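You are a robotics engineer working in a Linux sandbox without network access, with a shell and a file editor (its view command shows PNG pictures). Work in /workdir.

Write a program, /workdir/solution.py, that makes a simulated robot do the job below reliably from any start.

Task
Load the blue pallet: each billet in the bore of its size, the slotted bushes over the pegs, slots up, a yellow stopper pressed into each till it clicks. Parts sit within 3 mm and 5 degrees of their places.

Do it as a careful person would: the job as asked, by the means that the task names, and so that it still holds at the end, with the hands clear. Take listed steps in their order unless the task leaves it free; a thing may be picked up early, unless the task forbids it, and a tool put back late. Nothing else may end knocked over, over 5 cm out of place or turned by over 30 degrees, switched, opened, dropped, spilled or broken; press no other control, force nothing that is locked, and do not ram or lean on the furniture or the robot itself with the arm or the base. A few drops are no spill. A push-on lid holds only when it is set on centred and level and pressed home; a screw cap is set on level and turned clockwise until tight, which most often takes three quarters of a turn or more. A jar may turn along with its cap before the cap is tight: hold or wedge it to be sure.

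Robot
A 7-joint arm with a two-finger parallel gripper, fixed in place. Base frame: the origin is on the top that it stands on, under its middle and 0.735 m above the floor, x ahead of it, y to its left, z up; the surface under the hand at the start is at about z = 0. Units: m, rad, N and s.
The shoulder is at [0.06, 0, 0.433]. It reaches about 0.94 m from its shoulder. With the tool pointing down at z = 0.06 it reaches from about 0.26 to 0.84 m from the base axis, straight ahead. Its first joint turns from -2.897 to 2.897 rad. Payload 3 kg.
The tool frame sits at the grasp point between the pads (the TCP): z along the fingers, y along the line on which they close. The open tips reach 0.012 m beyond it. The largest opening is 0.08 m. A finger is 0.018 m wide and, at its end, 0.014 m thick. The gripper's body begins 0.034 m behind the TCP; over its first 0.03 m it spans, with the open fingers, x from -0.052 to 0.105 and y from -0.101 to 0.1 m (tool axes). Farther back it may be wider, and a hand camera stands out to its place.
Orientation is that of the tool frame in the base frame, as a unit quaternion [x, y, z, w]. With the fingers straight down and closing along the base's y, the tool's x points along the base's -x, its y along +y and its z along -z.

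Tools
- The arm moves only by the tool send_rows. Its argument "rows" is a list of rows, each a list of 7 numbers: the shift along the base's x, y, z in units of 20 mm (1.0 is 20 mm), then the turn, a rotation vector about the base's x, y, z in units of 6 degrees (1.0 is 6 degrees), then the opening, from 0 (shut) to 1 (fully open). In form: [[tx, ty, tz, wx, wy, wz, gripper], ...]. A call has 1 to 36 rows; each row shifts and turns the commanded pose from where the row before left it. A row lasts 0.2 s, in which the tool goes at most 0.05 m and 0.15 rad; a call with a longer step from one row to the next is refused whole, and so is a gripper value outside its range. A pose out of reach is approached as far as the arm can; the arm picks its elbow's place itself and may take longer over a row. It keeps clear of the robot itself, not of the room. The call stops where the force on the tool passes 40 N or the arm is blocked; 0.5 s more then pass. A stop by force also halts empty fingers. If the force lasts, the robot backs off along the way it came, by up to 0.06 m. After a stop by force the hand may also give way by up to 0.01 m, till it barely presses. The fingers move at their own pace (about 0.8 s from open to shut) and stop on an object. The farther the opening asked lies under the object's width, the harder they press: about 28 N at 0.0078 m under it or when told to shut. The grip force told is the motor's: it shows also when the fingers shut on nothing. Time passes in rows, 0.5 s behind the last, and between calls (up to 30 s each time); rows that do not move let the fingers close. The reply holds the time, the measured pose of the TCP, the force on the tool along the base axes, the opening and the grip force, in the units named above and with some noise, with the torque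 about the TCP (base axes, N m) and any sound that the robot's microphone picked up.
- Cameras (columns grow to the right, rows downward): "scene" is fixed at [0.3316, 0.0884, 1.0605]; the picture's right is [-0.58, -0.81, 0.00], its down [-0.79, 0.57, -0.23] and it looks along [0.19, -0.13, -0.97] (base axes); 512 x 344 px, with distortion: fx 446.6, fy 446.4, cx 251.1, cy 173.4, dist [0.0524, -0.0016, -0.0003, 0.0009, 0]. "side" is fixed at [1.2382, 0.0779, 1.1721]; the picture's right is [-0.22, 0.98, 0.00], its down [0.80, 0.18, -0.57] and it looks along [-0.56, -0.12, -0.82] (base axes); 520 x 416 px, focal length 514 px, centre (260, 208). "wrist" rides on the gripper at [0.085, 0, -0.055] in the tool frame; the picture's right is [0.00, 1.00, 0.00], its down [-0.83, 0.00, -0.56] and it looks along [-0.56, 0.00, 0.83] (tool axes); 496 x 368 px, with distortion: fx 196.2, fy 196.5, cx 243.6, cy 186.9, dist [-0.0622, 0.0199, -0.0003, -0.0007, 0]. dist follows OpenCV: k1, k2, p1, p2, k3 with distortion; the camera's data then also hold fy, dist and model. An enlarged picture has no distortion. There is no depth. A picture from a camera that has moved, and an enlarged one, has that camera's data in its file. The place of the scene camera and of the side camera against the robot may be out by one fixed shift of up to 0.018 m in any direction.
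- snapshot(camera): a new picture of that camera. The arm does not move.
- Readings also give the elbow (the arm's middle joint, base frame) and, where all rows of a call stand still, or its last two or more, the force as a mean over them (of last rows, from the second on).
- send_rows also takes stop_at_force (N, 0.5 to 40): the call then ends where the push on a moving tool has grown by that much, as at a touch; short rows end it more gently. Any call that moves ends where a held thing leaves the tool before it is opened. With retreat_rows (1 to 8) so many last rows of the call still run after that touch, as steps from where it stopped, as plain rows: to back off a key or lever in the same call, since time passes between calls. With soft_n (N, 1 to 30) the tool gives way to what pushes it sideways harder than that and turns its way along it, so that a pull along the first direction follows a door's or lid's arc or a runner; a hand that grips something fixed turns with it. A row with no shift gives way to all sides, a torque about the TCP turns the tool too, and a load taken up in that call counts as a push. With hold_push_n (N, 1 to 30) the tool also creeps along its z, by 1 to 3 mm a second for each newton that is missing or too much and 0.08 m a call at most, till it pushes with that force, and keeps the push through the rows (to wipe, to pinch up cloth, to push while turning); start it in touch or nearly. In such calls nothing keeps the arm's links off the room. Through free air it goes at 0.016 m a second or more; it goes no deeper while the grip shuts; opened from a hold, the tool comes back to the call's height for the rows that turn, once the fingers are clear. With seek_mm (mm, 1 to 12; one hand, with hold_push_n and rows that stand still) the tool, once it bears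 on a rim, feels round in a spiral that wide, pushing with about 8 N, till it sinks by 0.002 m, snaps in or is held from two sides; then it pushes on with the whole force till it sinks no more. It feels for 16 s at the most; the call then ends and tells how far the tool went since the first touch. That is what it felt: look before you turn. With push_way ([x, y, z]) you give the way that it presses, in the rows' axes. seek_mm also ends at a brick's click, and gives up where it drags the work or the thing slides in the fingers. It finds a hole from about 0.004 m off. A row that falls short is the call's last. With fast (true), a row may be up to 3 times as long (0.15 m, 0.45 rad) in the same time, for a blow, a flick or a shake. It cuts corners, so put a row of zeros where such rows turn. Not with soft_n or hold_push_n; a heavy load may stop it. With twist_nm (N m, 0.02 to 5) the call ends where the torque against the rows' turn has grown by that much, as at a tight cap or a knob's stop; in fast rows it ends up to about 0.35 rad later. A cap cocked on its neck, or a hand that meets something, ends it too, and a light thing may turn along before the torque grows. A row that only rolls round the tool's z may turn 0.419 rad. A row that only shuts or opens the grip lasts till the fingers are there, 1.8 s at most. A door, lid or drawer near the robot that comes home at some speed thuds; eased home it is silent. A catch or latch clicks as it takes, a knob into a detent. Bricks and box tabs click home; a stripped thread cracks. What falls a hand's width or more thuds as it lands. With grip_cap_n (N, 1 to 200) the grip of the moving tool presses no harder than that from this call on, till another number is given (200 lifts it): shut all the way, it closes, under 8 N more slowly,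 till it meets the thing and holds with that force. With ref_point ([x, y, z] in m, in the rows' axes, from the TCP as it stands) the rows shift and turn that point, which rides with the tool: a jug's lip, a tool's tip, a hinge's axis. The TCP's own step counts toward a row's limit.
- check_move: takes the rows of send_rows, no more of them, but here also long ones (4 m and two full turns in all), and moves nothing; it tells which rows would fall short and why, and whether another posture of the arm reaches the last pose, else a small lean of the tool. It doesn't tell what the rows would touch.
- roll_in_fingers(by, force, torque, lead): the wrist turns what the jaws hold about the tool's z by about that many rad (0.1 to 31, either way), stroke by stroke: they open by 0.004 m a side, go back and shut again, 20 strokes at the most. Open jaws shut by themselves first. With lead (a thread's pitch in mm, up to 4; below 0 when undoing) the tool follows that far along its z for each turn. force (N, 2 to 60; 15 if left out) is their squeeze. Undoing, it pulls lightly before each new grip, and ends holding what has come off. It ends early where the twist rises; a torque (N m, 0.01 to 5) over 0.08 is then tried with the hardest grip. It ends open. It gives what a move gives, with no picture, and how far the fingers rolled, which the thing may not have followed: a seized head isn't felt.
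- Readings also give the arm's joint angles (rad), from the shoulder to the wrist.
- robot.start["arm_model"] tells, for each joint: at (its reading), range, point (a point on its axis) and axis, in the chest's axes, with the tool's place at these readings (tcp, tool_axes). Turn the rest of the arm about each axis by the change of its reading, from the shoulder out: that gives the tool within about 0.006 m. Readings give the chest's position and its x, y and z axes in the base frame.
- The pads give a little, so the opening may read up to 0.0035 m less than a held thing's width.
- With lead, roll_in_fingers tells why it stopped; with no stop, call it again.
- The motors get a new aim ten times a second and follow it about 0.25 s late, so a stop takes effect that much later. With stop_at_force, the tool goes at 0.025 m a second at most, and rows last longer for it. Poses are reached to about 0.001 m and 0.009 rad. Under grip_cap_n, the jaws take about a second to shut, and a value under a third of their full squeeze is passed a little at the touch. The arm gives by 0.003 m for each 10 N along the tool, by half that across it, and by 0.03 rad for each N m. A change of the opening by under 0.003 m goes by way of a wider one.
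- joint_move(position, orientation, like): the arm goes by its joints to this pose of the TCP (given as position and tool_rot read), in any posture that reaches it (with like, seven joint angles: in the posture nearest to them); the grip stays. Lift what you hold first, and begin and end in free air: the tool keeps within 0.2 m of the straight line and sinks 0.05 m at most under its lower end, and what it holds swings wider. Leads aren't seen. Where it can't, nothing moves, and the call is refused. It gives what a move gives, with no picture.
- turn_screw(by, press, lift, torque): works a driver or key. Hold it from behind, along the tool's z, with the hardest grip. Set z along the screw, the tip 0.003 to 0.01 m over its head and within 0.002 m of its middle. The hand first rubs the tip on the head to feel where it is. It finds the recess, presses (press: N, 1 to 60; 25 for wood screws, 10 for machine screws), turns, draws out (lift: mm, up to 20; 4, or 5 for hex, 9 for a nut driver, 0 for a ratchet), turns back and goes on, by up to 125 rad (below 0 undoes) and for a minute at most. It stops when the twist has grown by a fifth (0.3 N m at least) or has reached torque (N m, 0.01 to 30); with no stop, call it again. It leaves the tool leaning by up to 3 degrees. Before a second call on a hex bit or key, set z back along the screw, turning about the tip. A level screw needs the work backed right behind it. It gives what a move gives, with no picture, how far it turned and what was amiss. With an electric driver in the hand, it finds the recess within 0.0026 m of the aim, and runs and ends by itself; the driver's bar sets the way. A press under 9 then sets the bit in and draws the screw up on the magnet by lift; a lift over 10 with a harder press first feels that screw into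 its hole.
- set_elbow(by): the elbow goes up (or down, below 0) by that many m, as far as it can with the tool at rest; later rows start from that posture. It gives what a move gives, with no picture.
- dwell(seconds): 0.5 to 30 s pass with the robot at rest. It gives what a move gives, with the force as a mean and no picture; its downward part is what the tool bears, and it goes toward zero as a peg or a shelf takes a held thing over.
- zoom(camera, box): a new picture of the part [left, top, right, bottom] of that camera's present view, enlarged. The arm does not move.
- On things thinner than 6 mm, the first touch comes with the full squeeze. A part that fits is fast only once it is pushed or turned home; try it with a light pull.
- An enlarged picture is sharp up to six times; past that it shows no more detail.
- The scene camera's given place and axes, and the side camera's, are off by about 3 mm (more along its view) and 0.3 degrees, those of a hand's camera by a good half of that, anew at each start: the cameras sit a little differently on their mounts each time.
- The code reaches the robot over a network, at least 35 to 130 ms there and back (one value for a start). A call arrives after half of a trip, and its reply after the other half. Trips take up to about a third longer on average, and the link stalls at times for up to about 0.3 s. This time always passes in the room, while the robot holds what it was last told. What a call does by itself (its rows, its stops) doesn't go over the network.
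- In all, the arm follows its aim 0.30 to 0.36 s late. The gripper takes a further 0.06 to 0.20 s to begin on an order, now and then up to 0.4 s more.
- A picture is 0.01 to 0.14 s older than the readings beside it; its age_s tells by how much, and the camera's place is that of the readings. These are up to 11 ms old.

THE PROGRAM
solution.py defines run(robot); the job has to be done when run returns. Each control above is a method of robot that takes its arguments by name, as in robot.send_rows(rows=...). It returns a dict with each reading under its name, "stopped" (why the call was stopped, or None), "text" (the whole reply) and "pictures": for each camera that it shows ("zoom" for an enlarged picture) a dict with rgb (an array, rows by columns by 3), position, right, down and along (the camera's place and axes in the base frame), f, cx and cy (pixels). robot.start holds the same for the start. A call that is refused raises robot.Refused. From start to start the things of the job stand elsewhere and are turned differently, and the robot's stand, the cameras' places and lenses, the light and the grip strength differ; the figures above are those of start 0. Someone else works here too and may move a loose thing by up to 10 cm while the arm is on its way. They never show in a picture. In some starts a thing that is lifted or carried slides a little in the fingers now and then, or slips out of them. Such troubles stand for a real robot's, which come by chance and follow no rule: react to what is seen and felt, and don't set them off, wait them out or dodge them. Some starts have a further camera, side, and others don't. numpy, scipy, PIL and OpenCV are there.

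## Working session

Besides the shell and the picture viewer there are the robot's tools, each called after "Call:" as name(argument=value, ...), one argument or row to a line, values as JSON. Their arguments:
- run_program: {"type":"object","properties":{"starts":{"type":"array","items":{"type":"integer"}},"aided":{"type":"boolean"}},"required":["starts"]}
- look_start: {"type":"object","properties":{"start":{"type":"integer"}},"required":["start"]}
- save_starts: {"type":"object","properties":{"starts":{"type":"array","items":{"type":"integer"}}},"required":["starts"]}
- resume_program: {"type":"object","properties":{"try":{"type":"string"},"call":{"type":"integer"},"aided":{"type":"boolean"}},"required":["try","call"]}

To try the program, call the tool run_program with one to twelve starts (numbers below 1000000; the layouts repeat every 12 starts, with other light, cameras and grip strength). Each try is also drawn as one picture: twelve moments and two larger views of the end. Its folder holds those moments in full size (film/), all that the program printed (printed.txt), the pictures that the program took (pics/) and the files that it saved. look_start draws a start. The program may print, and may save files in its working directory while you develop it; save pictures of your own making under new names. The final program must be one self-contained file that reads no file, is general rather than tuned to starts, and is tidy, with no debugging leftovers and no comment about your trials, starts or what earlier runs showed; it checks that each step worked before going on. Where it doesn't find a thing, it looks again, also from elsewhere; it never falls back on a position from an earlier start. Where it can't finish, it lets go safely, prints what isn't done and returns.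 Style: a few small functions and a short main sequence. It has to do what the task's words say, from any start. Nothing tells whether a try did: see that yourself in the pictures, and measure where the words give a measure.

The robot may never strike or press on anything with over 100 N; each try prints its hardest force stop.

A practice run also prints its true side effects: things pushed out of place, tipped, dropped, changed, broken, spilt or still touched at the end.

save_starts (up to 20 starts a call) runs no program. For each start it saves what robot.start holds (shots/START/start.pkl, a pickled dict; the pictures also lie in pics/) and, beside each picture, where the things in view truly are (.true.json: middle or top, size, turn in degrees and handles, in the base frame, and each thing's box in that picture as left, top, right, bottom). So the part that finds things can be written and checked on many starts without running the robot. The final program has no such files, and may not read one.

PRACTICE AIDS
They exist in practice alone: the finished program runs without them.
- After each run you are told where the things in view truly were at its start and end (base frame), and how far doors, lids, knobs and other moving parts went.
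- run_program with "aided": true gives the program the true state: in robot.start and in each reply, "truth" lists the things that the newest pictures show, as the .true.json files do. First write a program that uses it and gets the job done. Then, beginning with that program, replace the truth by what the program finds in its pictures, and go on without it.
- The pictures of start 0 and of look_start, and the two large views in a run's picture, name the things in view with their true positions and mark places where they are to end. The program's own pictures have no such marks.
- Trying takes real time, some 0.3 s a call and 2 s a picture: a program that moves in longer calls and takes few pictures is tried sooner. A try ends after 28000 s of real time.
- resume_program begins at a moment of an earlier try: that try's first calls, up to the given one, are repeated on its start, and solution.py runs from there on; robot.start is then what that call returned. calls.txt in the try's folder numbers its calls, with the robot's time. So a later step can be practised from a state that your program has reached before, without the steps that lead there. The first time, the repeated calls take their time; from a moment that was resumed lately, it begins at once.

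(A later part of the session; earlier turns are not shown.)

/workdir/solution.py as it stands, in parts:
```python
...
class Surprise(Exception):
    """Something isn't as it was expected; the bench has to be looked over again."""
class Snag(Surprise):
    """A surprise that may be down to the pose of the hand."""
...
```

Call:
run_program(
  starts=[124,125,126,127,128,129,130,131,132,133,134,135],
)

```text
start 124: the program ran to its end; ended at 500 s after 243 calls; force stops 0; side effects: none; picture: runs/024_start124/film.png
truly, at the start (base frame, m): thirty five millimetre billet middle [0.907, -0.024, 0.025], turned -174.0 degrees; thirty millimetre billet middle [0.767, -0.194, 0.025], turned -174.0 degrees; twenty five millimetre billet middle [0.717, -0.125, 0.025], turned -92.0 degrees; twenty millimetre billet middle [0.618, 0.074, 0.025], turned -155.0 degrees; slotted bush middle [0.262, -0.12, 0.025], turned 5.0 degrees; slotted bush middle [0.343, -0.208, 0.025], turned -92.0 degrees; slotted bush middle [0.529, -0.196, 0.025], turned 179.0 degrees; slotted bush middle [0.523, -0.251, 0.025], turned 178.0 degrees; bush stopper middle [0.592, -0.184, 0.013], turned 37.0 degrees; bush stopper middle [0.748, 0.023, 0.013], turned 21.0 degrees; bush stopper middle [0.353, -0.076, 0.013], turned -98.0 degrees; bush stopper middle [0.248, -0.023, 0.013], turned -24.0 degrees; parts pallet middle [0.54, -0.025, 0.026], turned -180.0 degrees; pulse button middle [0.492, -0.355, 0.075], slid to -0.0 (shut 0.0, open 0.004); bore plug middle [0.4, -0.245, 0.018], turned 90.0 degrees; bore plug middle [0.435, -0.265, 0.018], turned 90.0 degrees
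truly, at the end (base frame, m): thirty five millimetre billet middle [0.633, 0.005, 0.033], turned 54.0 degrees; thirty millimetre billet middle [0.571, 0.005, 0.033], turned 156.0 degrees; twenty five millimetre billet middle [0.509, 0.005, 0.033], turned -125.0 degrees; twenty millimetre billet middle [0.447, 0.005, 0.033], turned -161.0 degrees; slotted bush middle [0.633, -0.058, 0.053], turned 1.0 degrees; slotted bush middle [0.447, -0.058, 0.053], turned -83.0 degrees; slotted bush middle [0.571, -0.057, 0.053], turned -162.0 degrees; slotted bush middle [0.509, -0.058, 0.053], turned -146.0 degrees; bush stopper middle [0.447, -0.058, 0.082], turned 33.0 degrees; bush stopper middle [0.571, -0.057, 0.082], turned 31.0 degrees; bush stopper middle [0.509, -0.058, 0.082], turned -90.0 degrees; bush stopper middle [0.633, -0.058, 0.082], turned -4.0 degrees; parts pallet middle [0.54, -0.025, 0.026], turned -180.0 degrees; bore plug middle [0.435, -0.265, 0.018], turned 90.0 degrees; bore plug middle [0.4, -0.245, 0.018], turned 90.0 degrees; pulse button middle [0.492, -0.355, 0.075], slid to -0.0 (shut 0.0, open 0.004)
truly, parts that move: pulse button slides from 0 (shut) to 4 (open) mm: -0 at the start, -0 to -0 on the way, -0 at the end; demagnetiser power switch turns from 0 (shut) to 60 (open) degrees: 0 at the start, 0 to 0 on the way, 0 at the end; comparator head slides from 0 (shut) to 42 (open) mm: 0.3 at the start, 0.3 to 0.3 on the way, 0.3 at the end; vice jaw slides from 0 (shut) to 36 (open) mm: 0 at the start, 0 to 0 on the way, 0 at the end; vice crank turns from 0 (shut) to 3240 (open) degrees: 0 at the start, 0 to 0 on the way, 0 at the end
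Looking again: the part has slipped out of the fingers
The pallet is loaded.

start 125: the program ran to its end; ended at 493 s after 240 calls; force stops 0; side effects: none; picture: runs/024_start125/film.png
truly, at the start (base frame, m): thirty five millimetre billet middle [0.759, -0.123, 0.025], turned -150.0 degrees; thirty millimetre billet middle [0.648, -0.131, 0.025], turned 3.0 degrees; twenty five millimetre billet middle [0.754, 0.02, 0.025], turned -45.0 degrees; twenty millimetre billet middle [0.712, -0.029, 0.025], turned 36.0 degrees; slotted bush middle [0.454, -0.214, 0.025], turned -85.0 degrees; slotted bush middle [0.194, 0.055, 0.025], turned 169.0 degrees; slotted bush middle [0.267, 0.039, 0.025], turned -96.0 degrees; slotted bush middle [0.331, -0.165, 0.025], turned 136.0 degrees; bush stopper middle [0.409, -0.151, 0.013], turned -112.0 degrees; bush stopper middle [0.767, -0.027, 0.013], turned 0.0 degrees; bush stopper middle [0.252, -0.269, 0.013], turned -77.0 degrees; bush stopper middle [0.301, -0.097, 0.013], turned 72.0 degrees; comparator head middle [0.25, -0.463, 0.187], slid to 0.0003 (shut 0.0, open 0.042); pulse button middle [0.442, -0.355, 0.075], slid to -0.0 (shut 0.0, open 0.004); demagnetiser power switch middle [0.442, -0.43, 0.081], turned to 0.0 degrees (shut 0.0, open 60.0); bore plug middle [0.385, -0.265, 0.018], turned 90.0 degrees
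truly, at the end (base frame, m): thirty five millimetre billet middle [0.583, 0.005, 0.033], turned -170.0 degrees; thirty millimetre billet middle [0.521, 0.005, 0.033], turned 1.0 degrees; twenty five millimetre billet middle [0.459, 0.005, 0.033], turned -45.0 degrees; twenty millimetre billet middle [0.397, 0.005, 0.033], turned 38.0 degrees; slotted bush middle [0.397, -0.058, 0.053], turned -81.0 degrees; slotted bush middle [0.583, -0.058, 0.053], turned -128.0 degrees; slotted bush middle [0.521, -0.057, 0.053], turned -99.0 degrees; slotted bush middle [0.459, -0.058, 0.053], turned 143.0 degrees; bush stopper middle [0.459, -0.058, 0.082], turned -111.0 degrees; bush stopper middle [0.397, -0.058, 0.082], turned 8.0 degrees; bush stopper middle [0.521, -0.057, 0.082], turned -75.0 degrees; bush stopper middle [0.583, -0.058, 0.082], turned 73.0 degrees; parts pallet middle [0.49, -0.025, 0.026], turned -180.0 degrees; bore plug middle [0.385, -0.265, 0.018], turned 90.0 degrees; bore plug middle [0.35, -0.245, 0.018], turned 90.0 degrees; pulse button middle [0.442, -0.355, 0.075], slid to -0.0 (shut 0.0, open 0.004)
truly, parts that move: comparator head slides from 0 (shut) to 42 (open) mm: 0.3 at the start, 0.3 to 0.3 on the way, 0.3 at the end; pulse button slides from 0 (shut) to 4 (open) mm: -0 at the start, -0 to -0 on the way, -0 at the end; demagnetiser power switch turns from 0 (shut) to 60 (open) degrees: 0 at the start, 0 to 0 on the way, 0 at the end; vice jaw slides from 0 (shut) to 36 (open) mm: 0 at the start, 0 to 0 on the way, 0 at the end; vice crank turns from 0 (shut) to 3240 (open) degrees: 0 at the start, 0 to 0 on the way, 0 at the end; comparator power button slides from 0 (shut) to 4 (open) mm: -0 at the start, -0 to -0 on the way,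 -0 at the end
Looking again: the slotted bush is no longer where it was
The pallet is loaded.

start 126: the program ran to its end; ended at 449 s after 205 calls; force stops 0; side effects: none; picture: runs/024_start126/film.png
truly, at the start (base frame, m): thirty five millimetre billet middle [0.679, -0.015, 0.025], turned 13.0 degrees; thirty millimetre billet middle [0.684, -0.205, 0.025], turned -81.0 degrees; twenty five millimetre billet middle [0.551, 0.134, 0.025], turned 33.0 degrees; twenty millimetre billet middle [0.472, -0.176, 0.025], turned -91.0 degrees; slotted bush middle [0.215, 0.108, 0.025], turned 113.0 degrees; slotted bush middle [0.468, 0.129, 0.025], turned 122.0 degrees; slotted bush middle [0.447, -0.127, 0.025], turned 73.0 degrees; slotted bush middle [0.186, 0.051, 0.025], turned -166.0 degrees; bush stopper middle [0.534, -0.124, 0.013], turned -178.0 degrees; bush stopper middle [0.629, 0.049, 0.013], turned -161.0 degrees; bush stopper middle [0.537, -0.077, 0.013], turned -50.0 degrees; bush stopper middle [0.214, -0.093, 0.013], turned -107.0 degrees; parts pallet middle [0.44, 0.025, 0.026], turned -180.0 degrees; bore plug middle [0.3, -0.195, 0.018], turned 90.0 degrees; bore plug middle [0.335, -0.215, 0.018], turned 90.0 degrees; pulse button middle [0.392, -0.305, 0.075], slid to -0.0 (shut 0.0, open 0.004)
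truly, at the end (base frame, m): thirty five millimetre billet middle [0.533, 0.056, 0.033], turned -9.0 degrees; thirty millimetre billet middle [0.471, 0.055, 0.033], turned -55.0 degrees; twenty five millimetre billet middle [0.409, 0.055, 0.033], turned 26.0 degrees; twenty millimetre billet middle [0.347, 0.055, 0.033], turned -27.0 degrees; slotted bush middle [0.471, -0.007, 0.053], turned 123.0 degrees; slotted bush middle [0.409, -0.008, 0.053], turned 73.0 degrees; slotted bush middle [0.347, -0.008, 0.053], turned 74.0 degrees; slotted bush middle [0.533, -0.007, 0.053], turned -174.0 degrees; bush stopper middle [0.409, -0.008, 0.082], turned -180.0 degrees; bush stopper middle [0.347, -0.008, 0.082], turned -170.0 degrees; bush stopper middle [0.471, -0.007, 0.082], turned -41.0 degrees; bush stopper middle [0.533, -0.007, 0.082], turned -62.0 degrees; parts pallet middle [0.44, 0.025, 0.026], turned -180.0 degrees; bore plug middle [0.335, -0.215, 0.018], turned 90.0 degrees; bore plug middle [0.3, -0.195, 0.018], turned 90.0 degrees; pulse button middle [0.392, -0.305, 0.075], slid to -0.0 (shut 0.0, open 0.004)
truly, parts that move: pulse button slides from 0 (shut) to 4 (open) mm: -0 at the start, -0 to -0 on the way, -0 at the end; comparator head slides from 0 (shut) to 42 (open) mm: 0.3 at the start, 0.3 to 0.3 on the way, 0.3 at the end; demagnetiser power switch turns from 0 (shut) to 60 (open) degrees: 0 at the start, 0 to 0 on the way, 0 at the end; vice jaw slides from 0 (shut) to 36 (open) mm: 0 at the start, 0 to 0 on the way, 0 at the end; vice crank turns from 0 (shut) to 3240 (open) degrees: 0 at the start, 0 to 0 on the way, 0 at the end
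The pallet is loaded.

start 127: the program ran to its end; ended at 466 s after 228 calls; force stops 0; side effects: none; picture: runs/024_start127/film.png
truly, at the start (base frame, m): thirty five millimetre billet middle [0.718, -0.027, 0.025], turned 55.0 degrees; thirty millimetre billet middle [0.387, -0.095, 0.025], turned 64.0 degrees; twenty five millimetre billet middle [0.712, -0.089, 0.025], turned 70.0 degrees; twenty millimetre billet middle [0.769, -0.091, 0.025], turned -152.0 degrees; slotted bush middle [0.501, 0.118, 0.025], turned -90.0 degrees; slotted bush middle [0.325, -0.089, 0.025], turned 50.0 degrees; slotted bush middle [0.598, -0.099, 0.025], turned 173.0 degrees; slotted bush middle [0.254, -0.079, 0.025], turned 122.0 degrees; bush stopper middle [0.683, 0.035, 0.013], turned -108.0 degrees; bush stopper middle [0.567, -0.168, 0.013], turned 14.0 degrees; bush stopper middle [0.522, -0.098, 0.013], turned -162.0 degrees; bush stopper middle [0.28, 0.079, 0.013], turned -65.0 degrees; parts pallet middle [0.49, 0.025, 0.026], turned 180.0 degrees; bore plug middle [0.385, -0.215, 0.018], turned 90.0 degrees
truly, at the end (base frame, m): thirty five millimetre billet middle [0.583, 0.055, 0.033], turned 33.0 degrees; thirty millimetre billet middle [0.521, 0.055, 0.033], turned 57.0 degrees; twenty five millimetre billet middle [0.459, 0.055, 0.033], turned 70.0 degrees; twenty millimetre billet middle [0.397, 0.055, 0.033], turned -151.0 degrees; slotted bush middle [0.459, -0.008, 0.053], turned -46.0 degrees; slotted bush middle [0.521, -0.008, 0.053], turned 52.0 degrees; slotted bush middle [0.397, -0.008, 0.053], turned 167.0 degrees; slotted bush middle [0.583, -0.008, 0.053], turned 144.0 degrees; bush stopper middle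 [0.459, -0.008, 0.082], turned -110.0 degrees; bush stopper middle [0.397, -0.008, 0.082], turned 16.0 degrees; bush stopper middle [0.521, -0.008, 0.082], turned -166.0 degrees; bush stopper middle [0.583, -0.008, 0.082], turned -70.0 degrees; parts pallet middle [0.49, 0.025, 0.026], turned 180.0 degrees; bore plug middle [0.385, -0.215, 0.018], turned 90.0 degrees; bore plug middle [0.35, -0.195, 0.018], turned 90.0 degrees; pulse button middle [0.442, -0.305, 0.075], slid to -0.0 (shut 0.0, open 0.004)
truly, parts that move: pulse button slides from 0 (shut) to 4 (open) mm: -0 at the start, -0 to -0 on the way, -0 at the end; comparator head slides from 0 (shut) to 42 (open) mm: 0.3 at the start, 0.3 to 0.3 on the way, 0.3 at the end; demagnetiser power switch turns from 0 (shut) to 60 (open) degrees: 0 at the start, 0 to 0 on the way, 0 at the end; vice jaw slides from 0 (shut) to 36 (open) mm: 0 at the start, 0 to 0 on the way, 0 at the end; vice crank turns from 0 (shut) to 3240 (open) degrees: 0 at the start, 0 to 0 on the way, 0 at the end
Looking again: the stopper is no longer where it was
The pallet is loaded.

start 128: the program ran to its end; ended at 572 s after 285 calls; force stops 0; side effects: none; picture: runs/024_start128/film.png
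truly, at the start (base frame, m): thirty five millimetre billet middle [0.68, 0.386, 0.025], turned 9.0 degrees; thirty millimetre billet middle [0.499, 0.509, 0.025], turned 9.0 degrees; twenty five millimetre billet middle [0.482, 0.219, 0.025], turned 33.0 degrees; twenty millimetre billet middle [0.412, 0.599, 0.025], turned 63.0 degrees; slotted bush middle [0.426, 0.529, 0.025], turned 85.0 degrees; slotted bush middle [0.162, 0.198, 0.025], turned -116.0 degrees; slotted bush middle [0.308, 0.149, 0.025], turned 101.0 degrees; slotted bush middle [0.167, 0.278, 0.025], turned -168.0 degrees; bush stopper middle [0.442, 0.279, 0.013], turned 22.0 degrees; bush stopper middle [0.508, 0.63, 0.013], turned -32.0 degrees; bush stopper middle [0.362, 0.244, 0.013], turned 143.0 degrees; bush stopper middle [0.249, 0.167, 0.013], turned -65.0 degrees; pulse button middle [0.528, 0.097, 0.075], slid to -0.0 (shut 0.0, open 0.004); demagnetiser power switch middle [0.581, 0.044, 0.081], turned to 0.0 degrees (shut 0.0, open 60.0); comparator head middle [0.469, -0.115, 0.187], slid to 0.0003 (shut 0.0, open 0.042); bore plug middle [0.424, 0.12, 0.018], turned 135.0 degrees
truly, at the end (base frame, m): thirty five millimetre billet middle [0.373, 0.451, 0.033], turned 71.0 degrees; thirty millimetre billet middle [0.329, 0.407, 0.033], turned 17.0 degrees; twenty five millimetre billet middle [0.286, 0.364, 0.033], turned 34.0 degrees; twenty millimetre billet middle [0.242, 0.319, 0.033], turned 64.0 degrees; slotted bush middle [0.286, 0.275, 0.053], turned 80.0 degrees; slotted bush middle [0.418, 0.406, 0.053], turned -115.0 degrees; slotted bush middle [0.331, 0.319, 0.053], turned 104.0 degrees; slotted bush middle [0.374, 0.363, 0.053], turned -174.0 degrees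; bush stopper middle [0.286, 0.275, 0.082], turned 22.0 degrees; bush stopper middle [0.374, 0.363, 0.082], turned -35.0 degrees; bush stopper middle [0.331, 0.319, 0.082], turned 138.0 degrees; bush stopper middle [0.418, 0.406, 0.082], turned -57.0 degrees; parts pallet middle [0.329, 0.364, 0.026], turned -135.0 degrees; bore plug middle [0.424, 0.12, 0.018], turned 135.0 degrees; bore plug middle [0.385, 0.11, 0.018], turned 135.0 degrees; pulse button middle [0.528, 0.097, 0.075], slid to -0.0 (shut 0.0, open 0.004)
truly, parts that move: pulse button slides from 0 (shut) to 4 (open) mm: -0 at the start, -0 to -0 on the way, -0 at the end; demagnetiser power switch turns from 0 (shut) to 60 (open) degrees: 0 at the start, 0 to 0 on the way, 0 at the end; comparator head slides from 0 (shut) to 42 (open) mm: 0.3 at the start, 0.3 to 0.3 on the way, 0.3 at the end; vice jaw slides from 0 (shut) to 36 (open) mm: 0 at the start, 0 to 0 on the way, 0 at the end; vice crank turns from 0 (shut) to 3240 (open) degrees: 0 at the start, 0 to 0 on the way, 0 at the end
Looking again: the part has slipped out of the fingers
Looking again: the stopper is no longer where it was
The pallet is loaded.

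start 129: the program ran to its end; ended at 394 s after 184 calls; force stops 0; side effects: none; picture: runs/024_start129/film.png
truly, at the start (base frame, m): thirty five millimetre billet middle [0.706, -0.114, 0.025], turned 99.0 degrees; thirty millimetre billet middle [0.516, -0.229, 0.025], turned 19.0 degrees; twenty five millimetre billet middle [0.793, 0.028, 0.025], turned -106.0 degrees; twenty millimetre billet middle [0.622, -0.139, 0.025], turned -126.0 degrees; slotted bush middle [0.436, -0.185, 0.025], turned -111.0 degrees; slotted bush middle [0.369, -0.113, 0.025], turned -111.0 degrees; slotted bush middle [0.258, -0.199, 0.025], turned -121.0 degrees; slotted bush middle [0.317, -0.031, 0.025], turned -42.0 degrees; bush stopper middle [0.875, -0.001, 0.013], turned -112.0 degrees; bush stopper middle [0.474, -0.133, 0.013], turned 180.0 degrees; bush stopper middle [0.338, 0.07, 0.013], turned -148.0 degrees; bush stopper middle [0.369, -0.173, 0.013], turned -80.0 degrees; parts pallet middle [0.54, -0.025, 0.026], turned -180.0 degrees
truly, at the end (base frame, m): thirty five millimetre billet middle [0.633, 0.005, 0.033], turned 80.0 degrees; thirty millimetre billet middle [0.571, 0.005, 0.033], turned 32.0 degrees; twenty five millimetre billet middle [0.509, 0.005, 0.033], turned -108.0 degrees; twenty millimetre billet middle [0.447, 0.005, 0.033], turned -126.0 degrees; slotted bush middle [0.509, -0.058, 0.053], turned -107.0 degrees; slotted bush middle [0.447, -0.058, 0.053], turned -114.0 degrees; slotted bush middle [0.633, -0.058, 0.053], turned -127.0 degrees; slotted bush middle [0.571, -0.058, 0.053], turned -42.0 degrees; bush stopper middle [0.633, -0.058, 0.082], turned -118.0 degrees; bush stopper middle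 [0.571, -0.058, 0.082], turned 176.0 degrees; bush stopper middle [0.509, -0.058, 0.082], turned -156.0 degrees; bush stopper middle [0.447, -0.058, 0.082], turned -75.0 degrees; parts pallet middle [0.54, -0.025, 0.026], turned -180.0 degrees; bore plug middle [0.435, -0.265, 0.018], turned 90.0 degrees; bore plug middle [0.4, -0.245, 0.018], turned 90.0 degrees; pulse button middle [0.492, -0.355, 0.075], slid to -0.0 (shut 0.0, open 0.004)
truly, parts that move: pulse button slides from 0 (shut) to 4 (open) mm: -0 at the start, -0 to -0 on the way, -0 at the end; comparator head slides from 0 (shut) to 42 (open) mm: 0.3 at the start, 0.3 to 0.3 on the way, 0.3 at the end; demagnetiser power switch turns from 0 (shut) to 60 (open) degrees: 0 at the start, 0 to 0 on the way, 0 at the end; vice jaw slides from 0 (shut) to 36 (open) mm: 0 at the start, 0 to 0 on the way, 0 at the end; comparator power button slides from 0 (shut) to 4 (open) mm: -0 at the start, -0 to -0 on the way, -0 at the end; vice crank turns from 0 (shut) to 3240 (open) degrees: 0 at the start, 0 to 0 on the way, 0 at the end
The pallet is loaded.

start 130: the program ran to its end; ended at 502 s after 253 calls; force stops 0; side effects: none; picture: runs/024_start130/film.png
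truly, at the start (base frame, m): thirty five millimetre billet middle [0.664, -0.106, 0.025], turned -152.0 degrees; thirty millimetre billet middle [0.689, -0.174, 0.025], turned -81.0 degrees; twenty five millimetre billet middle [0.429, -0.187, 0.025], turned 148.0 degrees; twenty millimetre billet middle [0.683, 0.014, 0.025], turned -167.0 degrees; slotted bush middle [0.224, -0.057, 0.025], turned 152.0 degrees; slotted bush middle [0.436, 0.08, 0.025], turned 129.0 degrees; slotted bush middle [0.295, -0.185, 0.025], turned 177.0 degrees; slotted bush middle [0.161, -0.062, 0.025], turned -59.0 degrees; bush stopper middle [0.553, -0.145, 0.013], turned -2.0 degrees; bush stopper middle [0.293, -0.133, 0.013], turned 80.0 degrees; bush stopper middle [0.229, 0.021, 0.013], turned 104.0 degrees; bush stopper middle [0.499, -0.163, 0.013], turned 55.0 degrees; pulse button middle [0.392, -0.355, 0.075], slid to -0.0 (shut 0.0, open 0.004); bore plug middle [0.335, -0.265, 0.018], turned 90.0 degrees; demagnetiser power switch middle [0.392, -0.43, 0.081], turned to 0.0 degrees (shut 0.0, open 60.0); bore plug middle [0.3, -0.245, 0.018], turned 90.0 degrees
truly, at the end (base frame, m): thirty five millimetre billet middle [0.533, 0.005, 0.033], turned -172.0 degrees; thirty millimetre billet middle [0.471, 0.005, 0.033], turned -65.0 degrees; twenty five millimetre billet middle [0.409, 0.005, 0.033], turned 146.0 degrees; twenty millimetre billet middle [0.347, 0.005, 0.033], turned -170.0 degrees; slotted bush middle [0.471, -0.058, 0.053], turned 148.0 degrees; slotted bush middle [0.409, -0.057, 0.053], turned 138.0 degrees; slotted bush middle [0.347, -0.058, 0.053], turned 173.0 degrees; slotted bush middle [0.533, -0.058, 0.053], turned 12.0 degrees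; bush stopper middle [0.347, -0.058, 0.082], turned 3.0 degrees; bush stopper middle [0.471, -0.058, 0.082], turned 87.0 degrees; bush stopper middle [0.533, -0.058, 0.082], turned 79.0 degrees; bush stopper middle [0.409, -0.057, 0.082], turned 51.0 degrees; parts pallet middle [0.44, -0.025, 0.026], turned -180.0 degrees; bore plug middle [0.335, -0.265, 0.018], turned 90.0 degrees; bore plug middle [0.3, -0.245, 0.018], turned 90.0 degrees; pulse button middle [0.392, -0.355, 0.075], slid to -0.0 (shut 0.0, open 0.004)
truly, parts that move: pulse button slides from 0 (shut) to 4 (open) mm: -0 at the start, -0 to -0 on the way, -0 at the end; demagnetiser power switch turns from 0 (shut) to 60 (open) degrees: 0 at the start, 0 to 0 on the way, 0 at the end; comparator head slides from 0 (shut) to 42 (open) mm: 0.3 at the start, 0.3 to 0.3 on the way, 0.3 at the end; vice jaw slides from 0 (shut) to 36 (open) mm: 0 at the start, 0 to 0 on the way, 0 at the end; vice crank turns from 0 (shut) to 3240 (open) degrees: 0 at the start, 0 to 0 on the way, 0 at the end
Looking again: the part has slipped out of the fingers
The pallet is loaded.

start 131: the program ran to its end; ended at 404 s after 184 calls; force stops 0; side effects: none; picture: runs/024_start131/film.png
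truly, at the start (base frame, m): thirty five millimetre billet middle [0.798, -0.08, 0.025], turned -173.0 degrees; thirty millimetre billet middle [0.747, 0.028, 0.025], turned 105.0 degrees; twenty five millimetre billet middle [0.595, -0.251, 0.025], turned 119.0 degrees; twenty millimetre billet middle [0.506, 0.071, 0.025], turned 0.0 degrees; slotted bush middle [0.719, -0.057, 0.025], turned 105.0 degrees; slotted bush middle [0.295, -0.209, 0.025], turned 37.0 degrees; slotted bush middle [0.641, 0.076, 0.025], turned -39.0 degrees; slotted bush middle [0.25, -0.029, 0.025], turned 170.0 degrees; bush stopper middle [0.646, -0.141, 0.013], turned -111.0 degrees; bush stopper middle [0.741, -0.122, 0.013], turned 117.0 degrees; bush stopper middle [0.526, -0.195, 0.013], turned 37.0 degrees; bush stopper middle [0.336, -0.024, 0.013], turned 75.0 degrees; parts pallet middle [0.54, -0.025, 0.026], turned 180.0 degrees
truly, at the end (base frame, m): thirty five millimetre billet middle [0.633, 0.005, 0.033], turned -135.0 degrees; thirty millimetre billet middle [0.571, 0.005, 0.033], turned 104.0 degrees; twenty five millimetre billet middle [0.509, 0.005, 0.033], turned 115.0 degrees; twenty millimetre billet middle [0.447, 0.005, 0.033], turned -23.0 degrees; slotted bush middle [0.447, -0.058, 0.053], turned 100.0 degrees; slotted bush middle [0.509, -0.058, 0.053], turned 41.0 degrees; slotted bush middle [0.571, -0.058, 0.053], turned -24.0 degrees; slotted bush middle [0.633, -0.058, 0.053], turned 172.0 degrees; bush stopper middle [0.571, -0.058, 0.082], turned -103.0 degrees; bush stopper middle [0.509, -0.058, 0.082], turned 120.0 degrees; bush stopper middle [0.447, -0.058, 0.082], turned 36.0 degrees; bush stopper middle [0.633, -0.058, 0.082],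 turned 73.0 degrees; parts pallet middle [0.54, -0.025, 0.026], turned 180.0 degrees; bore plug middle [0.435, -0.265, 0.018], turned 90.0 degrees; bore plug middle [0.4, -0.245, 0.018], turned 90.0 degrees; pulse button middle [0.492, -0.355, 0.075], slid to -0.0 (shut 0.0, open 0.004)
truly, parts that move: pulse button slides from 0 (shut) to 4 (open) mm: -0 at the start, -0 to -0 on the way, -0 at the end; comparator head slides from 0 (shut) to 42 (open) mm: 0.3 at the start, 0.3 to 0.3 on the way, 0.3 at the end; demagnetiser power switch turns from 0 (shut) to 60 (open) degrees: 0 at the start, 0 to 0 on the way, 0 at the end; vice jaw slides from 0 (shut) to 36 (open) mm: 0 at the start, 0 to 0 on the way, 0 at the end; vice crank turns from 0 (shut) to 3240 (open) degrees: 0 at the start, 0 to 0 on the way, 0 at the end
The pallet is loaded.

start 132: the program ran to its end; ended at 449 s after 207 calls; force stops 0; side effects: none; picture: runs/024_start132/film.png
truly, at the start (base frame, m): thirty five millimetre billet middle [0.63, -0.197, 0.025], turned 127.0 degrees; thirty millimetre billet middle [0.598, 0.077, 0.025], turned -43.0 degrees; twenty five millimetre billet middle [0.913, -0.073, 0.025], turned -50.0 degrees; twenty millimetre billet middle [0.73, -0.043, 0.025], turned -62.0 degrees; slotted bush middle [0.409, -0.162, 0.025], turned -119.0 degrees; slotted bush middle [0.257, 0.05, 0.025], turned -164.0 degrees; slotted bush middle [0.278, -0.125, 0.025], turned 91.0 degrees; slotted bush middle [0.337, -0.078, 0.025], turned 131.0 degrees; bush stopper middle [0.81, -0.099, 0.013], turned -14.0 degrees; bush stopper middle [0.75, 0.06, 0.013], turned -43.0 degrees; bush stopper middle [0.317, -0.242, 0.013], turned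 34.0 degrees; bush stopper middle [0.19, -0.13, 0.013], turned -112.0 degrees; parts pallet middle [0.54, -0.025, 0.026], turned -180.0 degrees; bore plug middle [0.4, -0.245, 0.018], turned 90.0 degrees; bore plug middle [0.435, -0.265, 0.018], turned 90.0 degrees; pulse button middle [0.492, -0.355, 0.075], slid to -0.0 (shut 0.0, open 0.004)
truly, at the end (base frame, m): thirty five millimetre billet middle [0.633, 0.005, 0.033], turned 132.0 degrees; thirty millimetre billet middle [0.571, 0.005, 0.033], turned -20.0 degrees; twenty five millimetre billet middle [0.509, 0.005, 0.033], turned -119.0 degrees; twenty millimetre billet middle [0.447, 0.005, 0.033], turned -57.0 degrees; slotted bush middle [0.447, -0.058, 0.053], turned -117.0 degrees; slotted bush middle [0.633, -0.057, 0.053], turned -154.0 degrees; slotted bush middle [0.571, -0.058, 0.053], turned 85.0 degrees; slotted bush middle [0.509, -0.058, 0.053], turned 125.0 degrees; bush stopper middle [0.571, -0.058, 0.082], turned -13.0 degrees; bush stopper middle [0.447, -0.058, 0.082], turned -41.0 degrees; bush stopper middle [0.509, -0.058, 0.082], turned 40.0 degrees; bush stopper middle [0.633, -0.057, 0.082], turned -117.0 degrees; parts pallet middle [0.54, -0.025, 0.026], turned -180.0 degrees; bore plug middle [0.435, -0.265, 0.018], turned 90.0 degrees; bore plug middle [0.4, -0.245, 0.018], turned 90.0 degrees; pulse button middle [0.492, -0.355, 0.075], slid to -0.0 (shut 0.0, open 0.004)
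truly, parts that move: pulse button slides from 0 (shut) to 4 (open) mm: -0 at the start, -0 to -0 on the way, -0 at the end; comparator head slides from 0 (shut) to 42 (open) mm: 0.3 at the start, 0.3 to 0.3 on the way, 0.3 at the end; demagnetiser power switch turns from 0 (shut) to 60 (open) degrees: 0 at the start, 0 to 0 on the way, 0 at the end; vice jaw slides from 0 (shut) to 36 (open) mm: 0 at the start, 0 to 0 on the way, 0 at the end; vice crank turns from 0 (shut) to 3240 (open) degrees: 0 at the start, 0 to 0 on the way, 0 at the end; comparator power button slides from 0 (shut) to 4 (open) mm: -0 at the start, -0 to -0 on the way, -0 at the end
The pallet is loaded.

start 133: the program ran to its end; ended at 399 s after 186 calls; force stops 0; side effects: none; picture: runs/024_start133/film.png
truly, at the start (base frame, m): thirty five millimetre billet middle [0.491, -0.519, 0.025], turned -32.0 degrees; thirty millimetre billet middle [0.374, -0.737, 0.025], turned -169.0 degrees; twenty five millimetre billet middle [0.221, -0.406, 0.025], turned 78.0 degrees; twenty millimetre billet middle [0.319, -0.539, 0.025], turned -78.0 degrees; slotted bush middle [0.165, -0.337, 0.025], turned 22.0 degrees; slotted bush middle [0.184, -0.248, 0.025], turned -129.0 degrees; slotted bush middle [0.074, -0.258, 0.025], turned -121.0 degrees; slotted bush middle [0.262, -0.221, 0.025], turned 154.0 degrees; bush stopper middle [0.464, -0.604, 0.013], turned 96.0 degrees; bush stopper middle [0.419, -0.657, 0.013], turned 70.0 degrees; bush stopper middle [0.262, -0.587, 0.013], turned -90.0 degrees; bush stopper middle [0.336, -0.231, 0.013], turned -145.0 degrees; parts pallet middle [0.364, -0.4, 0.026], turned 135.0 degrees
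truly, at the end (base frame, m): thirty five millimetre billet middle [0.451, -0.444, 0.033], turned -31.0 degrees; thirty millimetre billet middle [0.407, -0.401, 0.033], turned 150.0 degrees; twenty five millimetre billet middle [0.363, -0.356, 0.033], turned 82.0 degrees; twenty millimetre billet middle [0.32, -0.313, 0.033], turned -79.0 degrees; slotted bush middle [0.275, -0.357, 0.053], turned 20.0 degrees; slotted bush middle [0.363, -0.445, 0.053], turned -136.0 degrees; slotted bush middle [0.406, -0.489, 0.053], turned -119.0 degrees; slotted bush middle [0.318, -0.401, 0.053], turned 159.0 degrees; bush stopper middle [0.318, -0.401, 0.082], turned 96.0 degrees; bush stopper middle [0.275, -0.357, 0.082], turned 72.0 degrees; bush stopper middle [0.363, -0.445, 0.082], turned -89.0 degrees; bush stopper middle [0.406, -0.489, 0.082], turned -144.0 degrees; parts pallet middle [0.364, -0.4, 0.026], turned 135.0 degrees; bore plug middle [0.12, -0.495, 0.018], turned 45.0 degrees; bore plug middle [0.11, -0.456, 0.018], turned 45.0 degrees; pulse button middle [0.097, -0.599, 0.075], slid to -0.0 (shut 0.0, open 0.004)
truly, parts that move: pulse button slides from 0 (shut) to 4 (open) mm: -0 at the start, -0 to -0 on the way, -0 at the end; comparator head slides from 0 (shut) to 42 (open) mm: 0.3 at the start, 0.3 to 0.3 on the way, 0.3 at the end; comparator power button slides from 0 (shut) to 4 (open) mm: -0 at the start, -0 to -0 on the way, -0 at the end; demagnetiser power switch turns from 0 (shut) to 60 (open) degrees: 0 at the start, 0 to 0 on the way, 0 at the end; vice jaw slides from 0 (shut) to 36 (open) mm: 0 at the start, 0 to 0 on the way, 0 at the end
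The pallet is loaded.

start 134: the program ran to its end; ended at 397 s after 186 calls; force stops 0; side effects: none; picture: runs/024_start134/film.png
truly, at the start (base frame, m): thirty five millimetre billet middle [0.908, 0.039, 0.025], turned -1.0 degrees; thirty millimetre billet middle [0.803, -0.108, 0.025], turned -6.0 degrees; twenty five millimetre billet middle [0.728, -0.026, 0.025], turned 103.0 degrees; twenty millimetre billet middle [0.709, -0.081, 0.025], turned -167.0 degrees; slotted bush middle [0.464, -0.16, 0.025], turned 78.0 degrees; slotted bush middle [0.322, -0.287, 0.025], turned 53.0 degrees; slotted bush middle [0.298, -0.043, 0.025], turned 157.0 degrees; slotted bush middle [0.533, 0.076, 0.025], turned 81.0 degrees; bush stopper middle [0.713, 0.059, 0.013], turned -95.0 degrees; bush stopper middle [0.525, -0.144, 0.013], turned 40.0 degrees; bush stopper middle [0.376, -0.125, 0.013], turned -118.0 degrees; bush stopper middle [0.564, -0.237, 0.013], turned -13.0 degrees; parts pallet middle [0.54, -0.025, 0.026], turned -180.0 degrees; bore plug middle [0.4, -0.245, 0.018], turned 90.0 degrees; bore plug middle [0.435, -0.265, 0.018], turned 90.0 degrees; pulse button middle [0.492, -0.355, 0.075], slid to -0.0 (shut 0.0, open 0.004)
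truly, at the end (base frame, m): thirty five millimetre billet middle [0.633, 0.005, 0.033], turned -138.0 degrees; thirty millimetre billet middle [0.571, 0.005, 0.033], turned -28.0 degrees; twenty five millimetre billet middle [0.509, 0.005, 0.033], turned 106.0 degrees; twenty millimetre billet middle [0.447, 0.005, 0.033], turned -174.0 degrees; slotted bush middle [0.447, -0.058, 0.053], turned 76.0 degrees; slotted bush middle [0.633, -0.058, 0.053], turned 50.0 degrees; slotted bush middle [0.571, -0.057, 0.053], turned 161.0 degrees; slotted bush middle [0.509, -0.058, 0.053], turned 95.0 degrees; bush stopper middle [0.447, -0.058, 0.082], turned -95.0 degrees; bush stopper middle [0.633, -0.058, 0.082], turned 37.0 degrees; bush stopper middle [0.509, -0.058, 0.082], turned -118.0 degrees; bush stopper middle [0.571, -0.057, 0.082], turned -9.0 degrees; parts pallet middle [0.54, -0.025, 0.026], turned -180.0 degrees; bore plug middle [0.435, -0.265, 0.018], turned 90.0 degrees; bore plug middle [0.4, -0.245, 0.018], turned 90.0 degrees; pulse button middle [0.492, -0.355, 0.075], slid to -0.0 (shut 0.0, open 0.004)
truly, parts that move: pulse button slides from 0 (shut) to 4 (open) mm: -0 at the start, -0 to -0 on the way, -0 at the end; comparator head slides from 0 (shut) to 42 (open) mm: 0.3 at the start, 0.3 to 0.3 on the way, 0.3 at the end; demagnetiser power switch turns from 0 (shut) to 60 (open) degrees: 0 at the start, 0 to 0 on the way, 0 at the end; vice jaw slides from 0 (shut) to 36 (open) mm: 0 at the start, 0 to 0 on the way, 0 at the end; vice crank turns from 0 (shut) to 3240 (open) degrees: 0 at the start, 0 to 0 on the way, 0 at the end
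The pallet is loaded.

start 135: the program ran to its end; ended at 458 s after 206 calls; force stops 0; side effects: none; picture: runs/024_start135/film.png
truly, at the start (base frame, m): thirty five millimetre billet middle [0.665, 0.271, 0.025], turned -38.0 degrees; thirty millimetre billet middle [0.57, 0.332, 0.025], turned -131.0 degrees; twenty five millimetre billet middle [0.613, 0.393, 0.025], turned -21.0 degrees; twenty millimetre billet middle [0.545, 0.215, 0.025], turned -40.0 degrees; slotted bush middle [0.392, 0.114, 0.025], turned 29.0 degrees; slotted bush middle [0.243, 0.187, 0.025], turned 74.0 degrees; slotted bush middle [0.267, 0.241, 0.025], turned -152.0 degrees; slotted bush middle [0.435, 0.161, 0.025], turned 112.0 degrees; bush stopper middle [0.519, 0.294, 0.013], turned 135.0 degrees; bush stopper middle [0.613, 0.607, 0.013], turned 49.0 degrees; bush stopper middle [0.162, 0.217, 0.013], turned -70.0 degrees; bush stopper middle [0.469, 0.221, 0.013], turned -121.0 degrees; parts pallet middle [0.4, 0.364, 0.026], turned -135.0 degrees; bore plug middle [0.456, 0.11, 0.018], turned 135.0 degrees; bore plug middle [0.495, 0.12, 0.018], turned 135.0 degrees; pulse button middle [0.599, 0.097, 0.075], slid to -0.0 (shut 0.0, open 0.004)
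truly, at the end (base frame, m): thirty five millimetre billet middle [0.444, 0.451, 0.033], turned -57.0 degrees; thirty millimetre billet middle [0.4, 0.407, 0.033], turned -129.0 degrees; twenty five millimetre billet middle [0.356, 0.363, 0.033], turned -21.0 degrees; twenty millimetre billet middle [0.312, 0.32, 0.033], turned -43.0 degrees; slotted bush middle [0.357, 0.275, 0.053], turned 23.0 degrees; slotted bush middle [0.488, 0.407, 0.053], turned 72.0 degrees; slotted bush middle [0.445, 0.363, 0.053], turned -158.0 degrees; slotted bush middle [0.401, 0.319, 0.053], turned 117.0 degrees; bush stopper middle [0.401, 0.319, 0.082], turned 132.0 degrees; bush stopper middle [0.445, 0.363, 0.082], turned 45.0 degrees; bush stopper middle [0.488, 0.407, 0.082], turned -80.0 degrees; bush stopper middle [0.357, 0.275, 0.082], turned -122.0 degrees; parts pallet middle [0.4, 0.364, 0.026], turned -135.0 degrees; bore plug middle [0.495, 0.12, 0.018], turned 135.0 degrees; bore plug middle [0.456, 0.11, 0.018], turned 135.0 degrees; pulse button middle [0.599, 0.097, 0.075], slid to -0.0 (shut 0.0, open 0.004)
truly, parts that move: pulse button slides from 0 (shut) to 4 (open) mm: -0 at the start, -0 to -0 on the way, -0 at the end; comparator head slides from 0 (shut) to 42 (open) mm: 0.3 at the start, 0.3 to 0.3 on the way, 0.3 at the end; demagnetiser power switch turns from 0 (shut) to 60 (open) degrees: 0 at the start, 0 to 0 on the way, 0 at the end; vice jaw slides from 0 (shut) to 36 (open) mm: 0 at the start, 0 to 0 on the way, 0 at the end; vice crank turns from 0 (shut) to 3240 (open) degrees: 0 at the start, 0 to 0 on the way, 0 at the end
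The pallet is loaded.
```

```bash
cd /workdir; for d in runs/024_start*; do echo "== $d"; grep -E "^!!|END|NO PLAN|STAGE" $d/log.txt | cut -c1-170; cat $d/crash.txt; done
```

```text
== runs/024_start124
!! Looking again: the part has slipped out of the fingers
== stopper cost 4.05 [ 0.2484 -0.0227  0.0002 -0.12    0.    ] grip [ 0.   0.  28.9] [ 0. 30.] [ 0.5422 -0.1989  0.0001  0.1324  0.    ] STAGE (2.7s)
!! The pallet is loaded.
END rss 485 cpu 85.999541988 limits [(-1, -1), (-1, -1), (-1, -1)]
== runs/024_start125
!! Looking again: the slotted bush is no longer where it was
== slotted bush cost 4.94 [0.1942 0.055  0.0007 0.1271 0.    ] grip [ 0.   0.  40.6] [ 0. 50.] [ 0.708  -0.1066  0.0003  1.146   0.    ] STAGE (2.3s)
!! The pallet is loaded.
END rss 484 cpu 84.104815521 limits [(-1, -1), (-1, -1), (-1, -1)]
== runs/024_start126
== slotted bush cost 5.07 [ 0.1867  0.0511  0.0004 -0.1404  0.    ] grip [ 0.   0.  40.6] [ 0. 50.] [ 0.434  -0.1327  0.0004 -0.0791  0.    ] STAGE (1.5s)
== stopper cost 4.47 [ 0.2136 -0.0927  0.0004 -0.5432  0.    ] grip [ 0.  0. 29.] [ 0. 36.] [ 0.654  -0.0967  0.0006  0.3623  0.    ] STAGE (2.3s)
!! The pallet is loaded.
END rss 394 cpu 72.105758554 limits [(-1, -1), (-1, -1), (-1, -1)]
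== runs/024_start127
!! Looking again: the stopper is no longer where it was
!! The pallet is loaded.
END rss 478 cpu 75.614121359 limits [(-1, -1), (-1, -1), (-1, -1)]
== runs/024_start128
!! Looking again: the part has slipped out of the fingers
== 35 mm billet cost 9.45 [ 0.6601  0.3766  0.0177  1.031  -1.5708] grip [ 5.4  0.  42.6] [ 0. 64.] [0.4987 0.2461 0.0002 1.5584 0.    ] STAGE (9.8s)
!! Looking again: the stopper is no longer where it was
!! The pallet is loaded.
END rss 480 cpu 102.111869695 limits [(-1, -1), (-1, -1), (-1, -1)]
== runs/024_start129
!! The pallet is loaded.
END rss 356 cpu 56.451595753 limits [(-1, -1), (-1, -1), (-1, -1)]
== runs/024_start130
!! Looking again: the part has slipped out of the fingers
== slotted bush cost 6.84 [ 0.1615 -0.0619  0.0003 -0.0242  0.    ] grip [ 0.  0. 40.] [ 0. 58.] [ 0.6582 -0.0069 -0.      1.2975  0.    ] STAGE (1.2s)
== stopper cost 4.45 [0.229  0.0218 0.0003 0.6521 0.    ] grip [ 0.  0. 29.] [ 0. 36.] [ 0.6142 -0.1509 -0.0002  0.5196  0.    ] STAGE (2.3s)
!! The pallet is loaded.
END rss 480 cpu 80.714792899 limits [(-1, -1), (-1, -1), (-1, -1)]
== runs/024_start131
!! The pallet is loaded.
END rss 343 cpu 56.599192192 limits [(-1, -1), (-1, -1), (-1, -1)]
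== runs/024_start132
== 25 mm billet cost 6.99 [ 0.9138 -0.0732  0.0003  3.0561  0.    ] grip [ 4.   0.  40.9] [ 0. 42.] [ 0.7539 -0.0307  0.0003  1.7884  0.    ] STAGE (1.9s)
== stopper cost 4.89 [ 0.1897 -0.131   0.0003 -0.0049  0.    ] grip [ 0.   0.  28.9] [ 0. 42.] [ 0.5099 -0.1827  0.0003 -0.1238  0.    ] STAGE (2.6s)
!! The pallet is loaded.
END rss 415 cpu 66.463639803 limits [(-1, -1), (-1, -1), (-1, -1)]
== runs/024_start133
!! The pallet is loaded.
END rss 406 cpu 56.277823103 limits [(-1, -1), (-1, -1), (-1, -1)]
== runs/024_start134
!! The pallet is loaded.
END rss 453 cpu 59.01155559 limits [(-1, -1), (-1, -1), (-1, -1)]
== runs/024_start135
== 35 mm billet cost 6.92 [0.6654 0.2712 0.0004 2.2538 0.    ] grip [ 4.6  0.  40.6] [ 0. 50.] [0.6096 0.3462 0.0003 2.133  0.    ] STAGE (1.5s)
== stopper cost 5.17 [0.1616 0.217  0.0004 1.133  0.    ] grip [ 0.   0.  28.9] [ 0. 42.] [0.5256 0.2422 0.0007 1.0033 0.    ] STAGE (2.6s)
!! The pallet is loaded.
END rss 406 cpu 66.044233213 limits [(-1, -1), (-1, -1), (-1, -1)]
```

View /workdir/runs/024_start128/film.png

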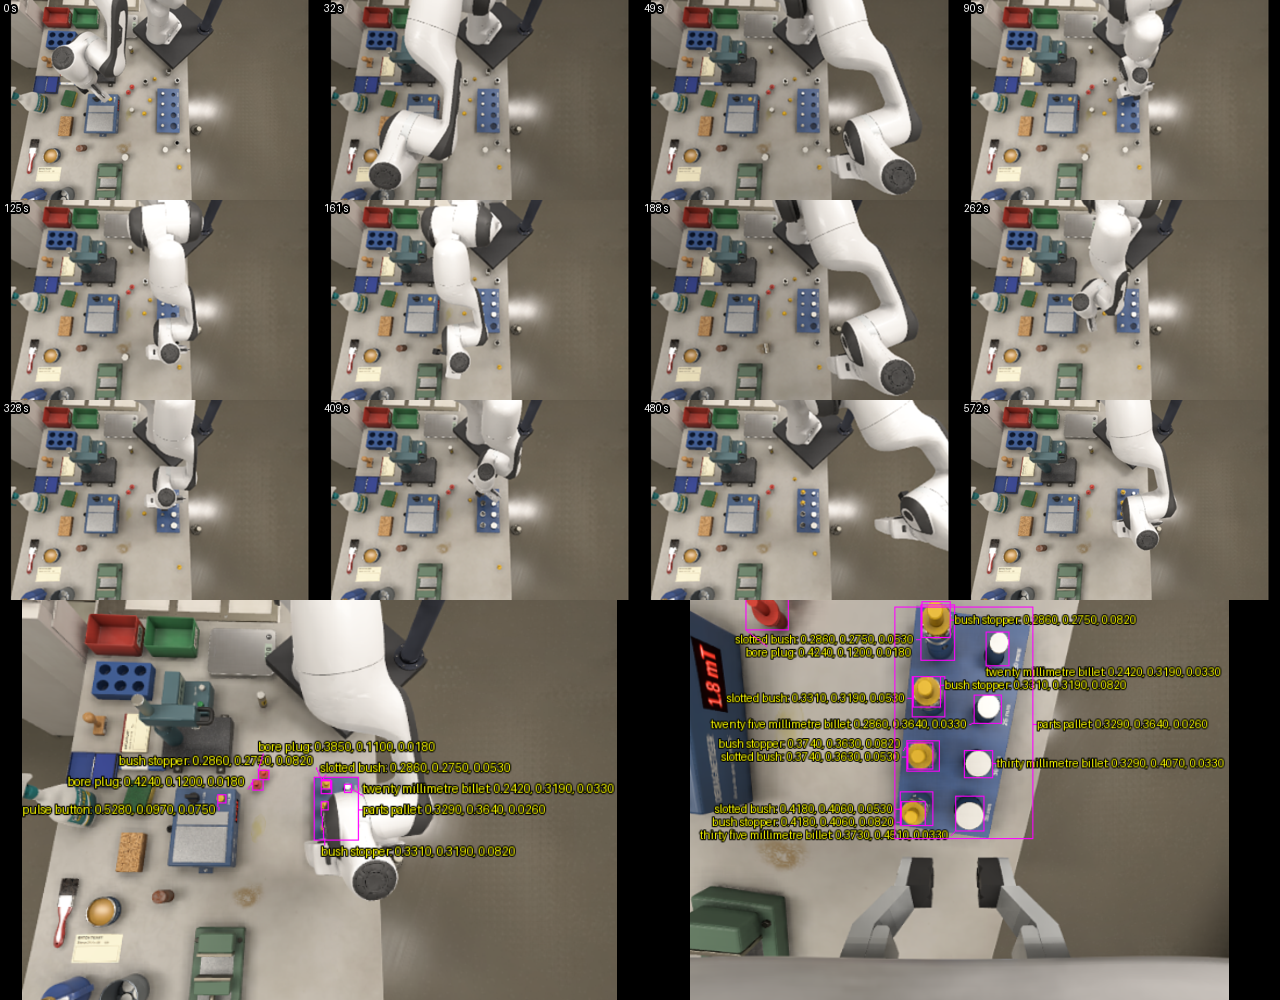

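```bash
cd /workdir; cat > dev/p7_aside.py <<'EOF'


# ---- development only: force the set-aside path
_A={'seen':set()}
_hp=held_part
def held_part(arm,view,kind):
    key=('held',kind.name)
    if kind.name[:2] in ('25','sl','st') and key not in _A['seen']:
        _A['seen'].add(key); raise Surprise('forced askew '+kind.name)
    return _hp(arm,view,kind)
_lw=lower
def lower(arm,target,seat):
    _lw(arm,target,seat)
    if seat and seat.kind.name[:2] in ('35','sl') and ('low',seat.kind.name) not in _A['seen']:
        _A['seen'].add(('low',seat.kind.name)); raise Snag('forced stuck '+seat.kind.name)
EOF
cat dev/p[1-5]_*.py dev/p7_aside.py dev/p9_debug.py > solution.py; python3 -c "import ast;ast.parse(open('solution.py').read())"
```

```text
(no output)
```

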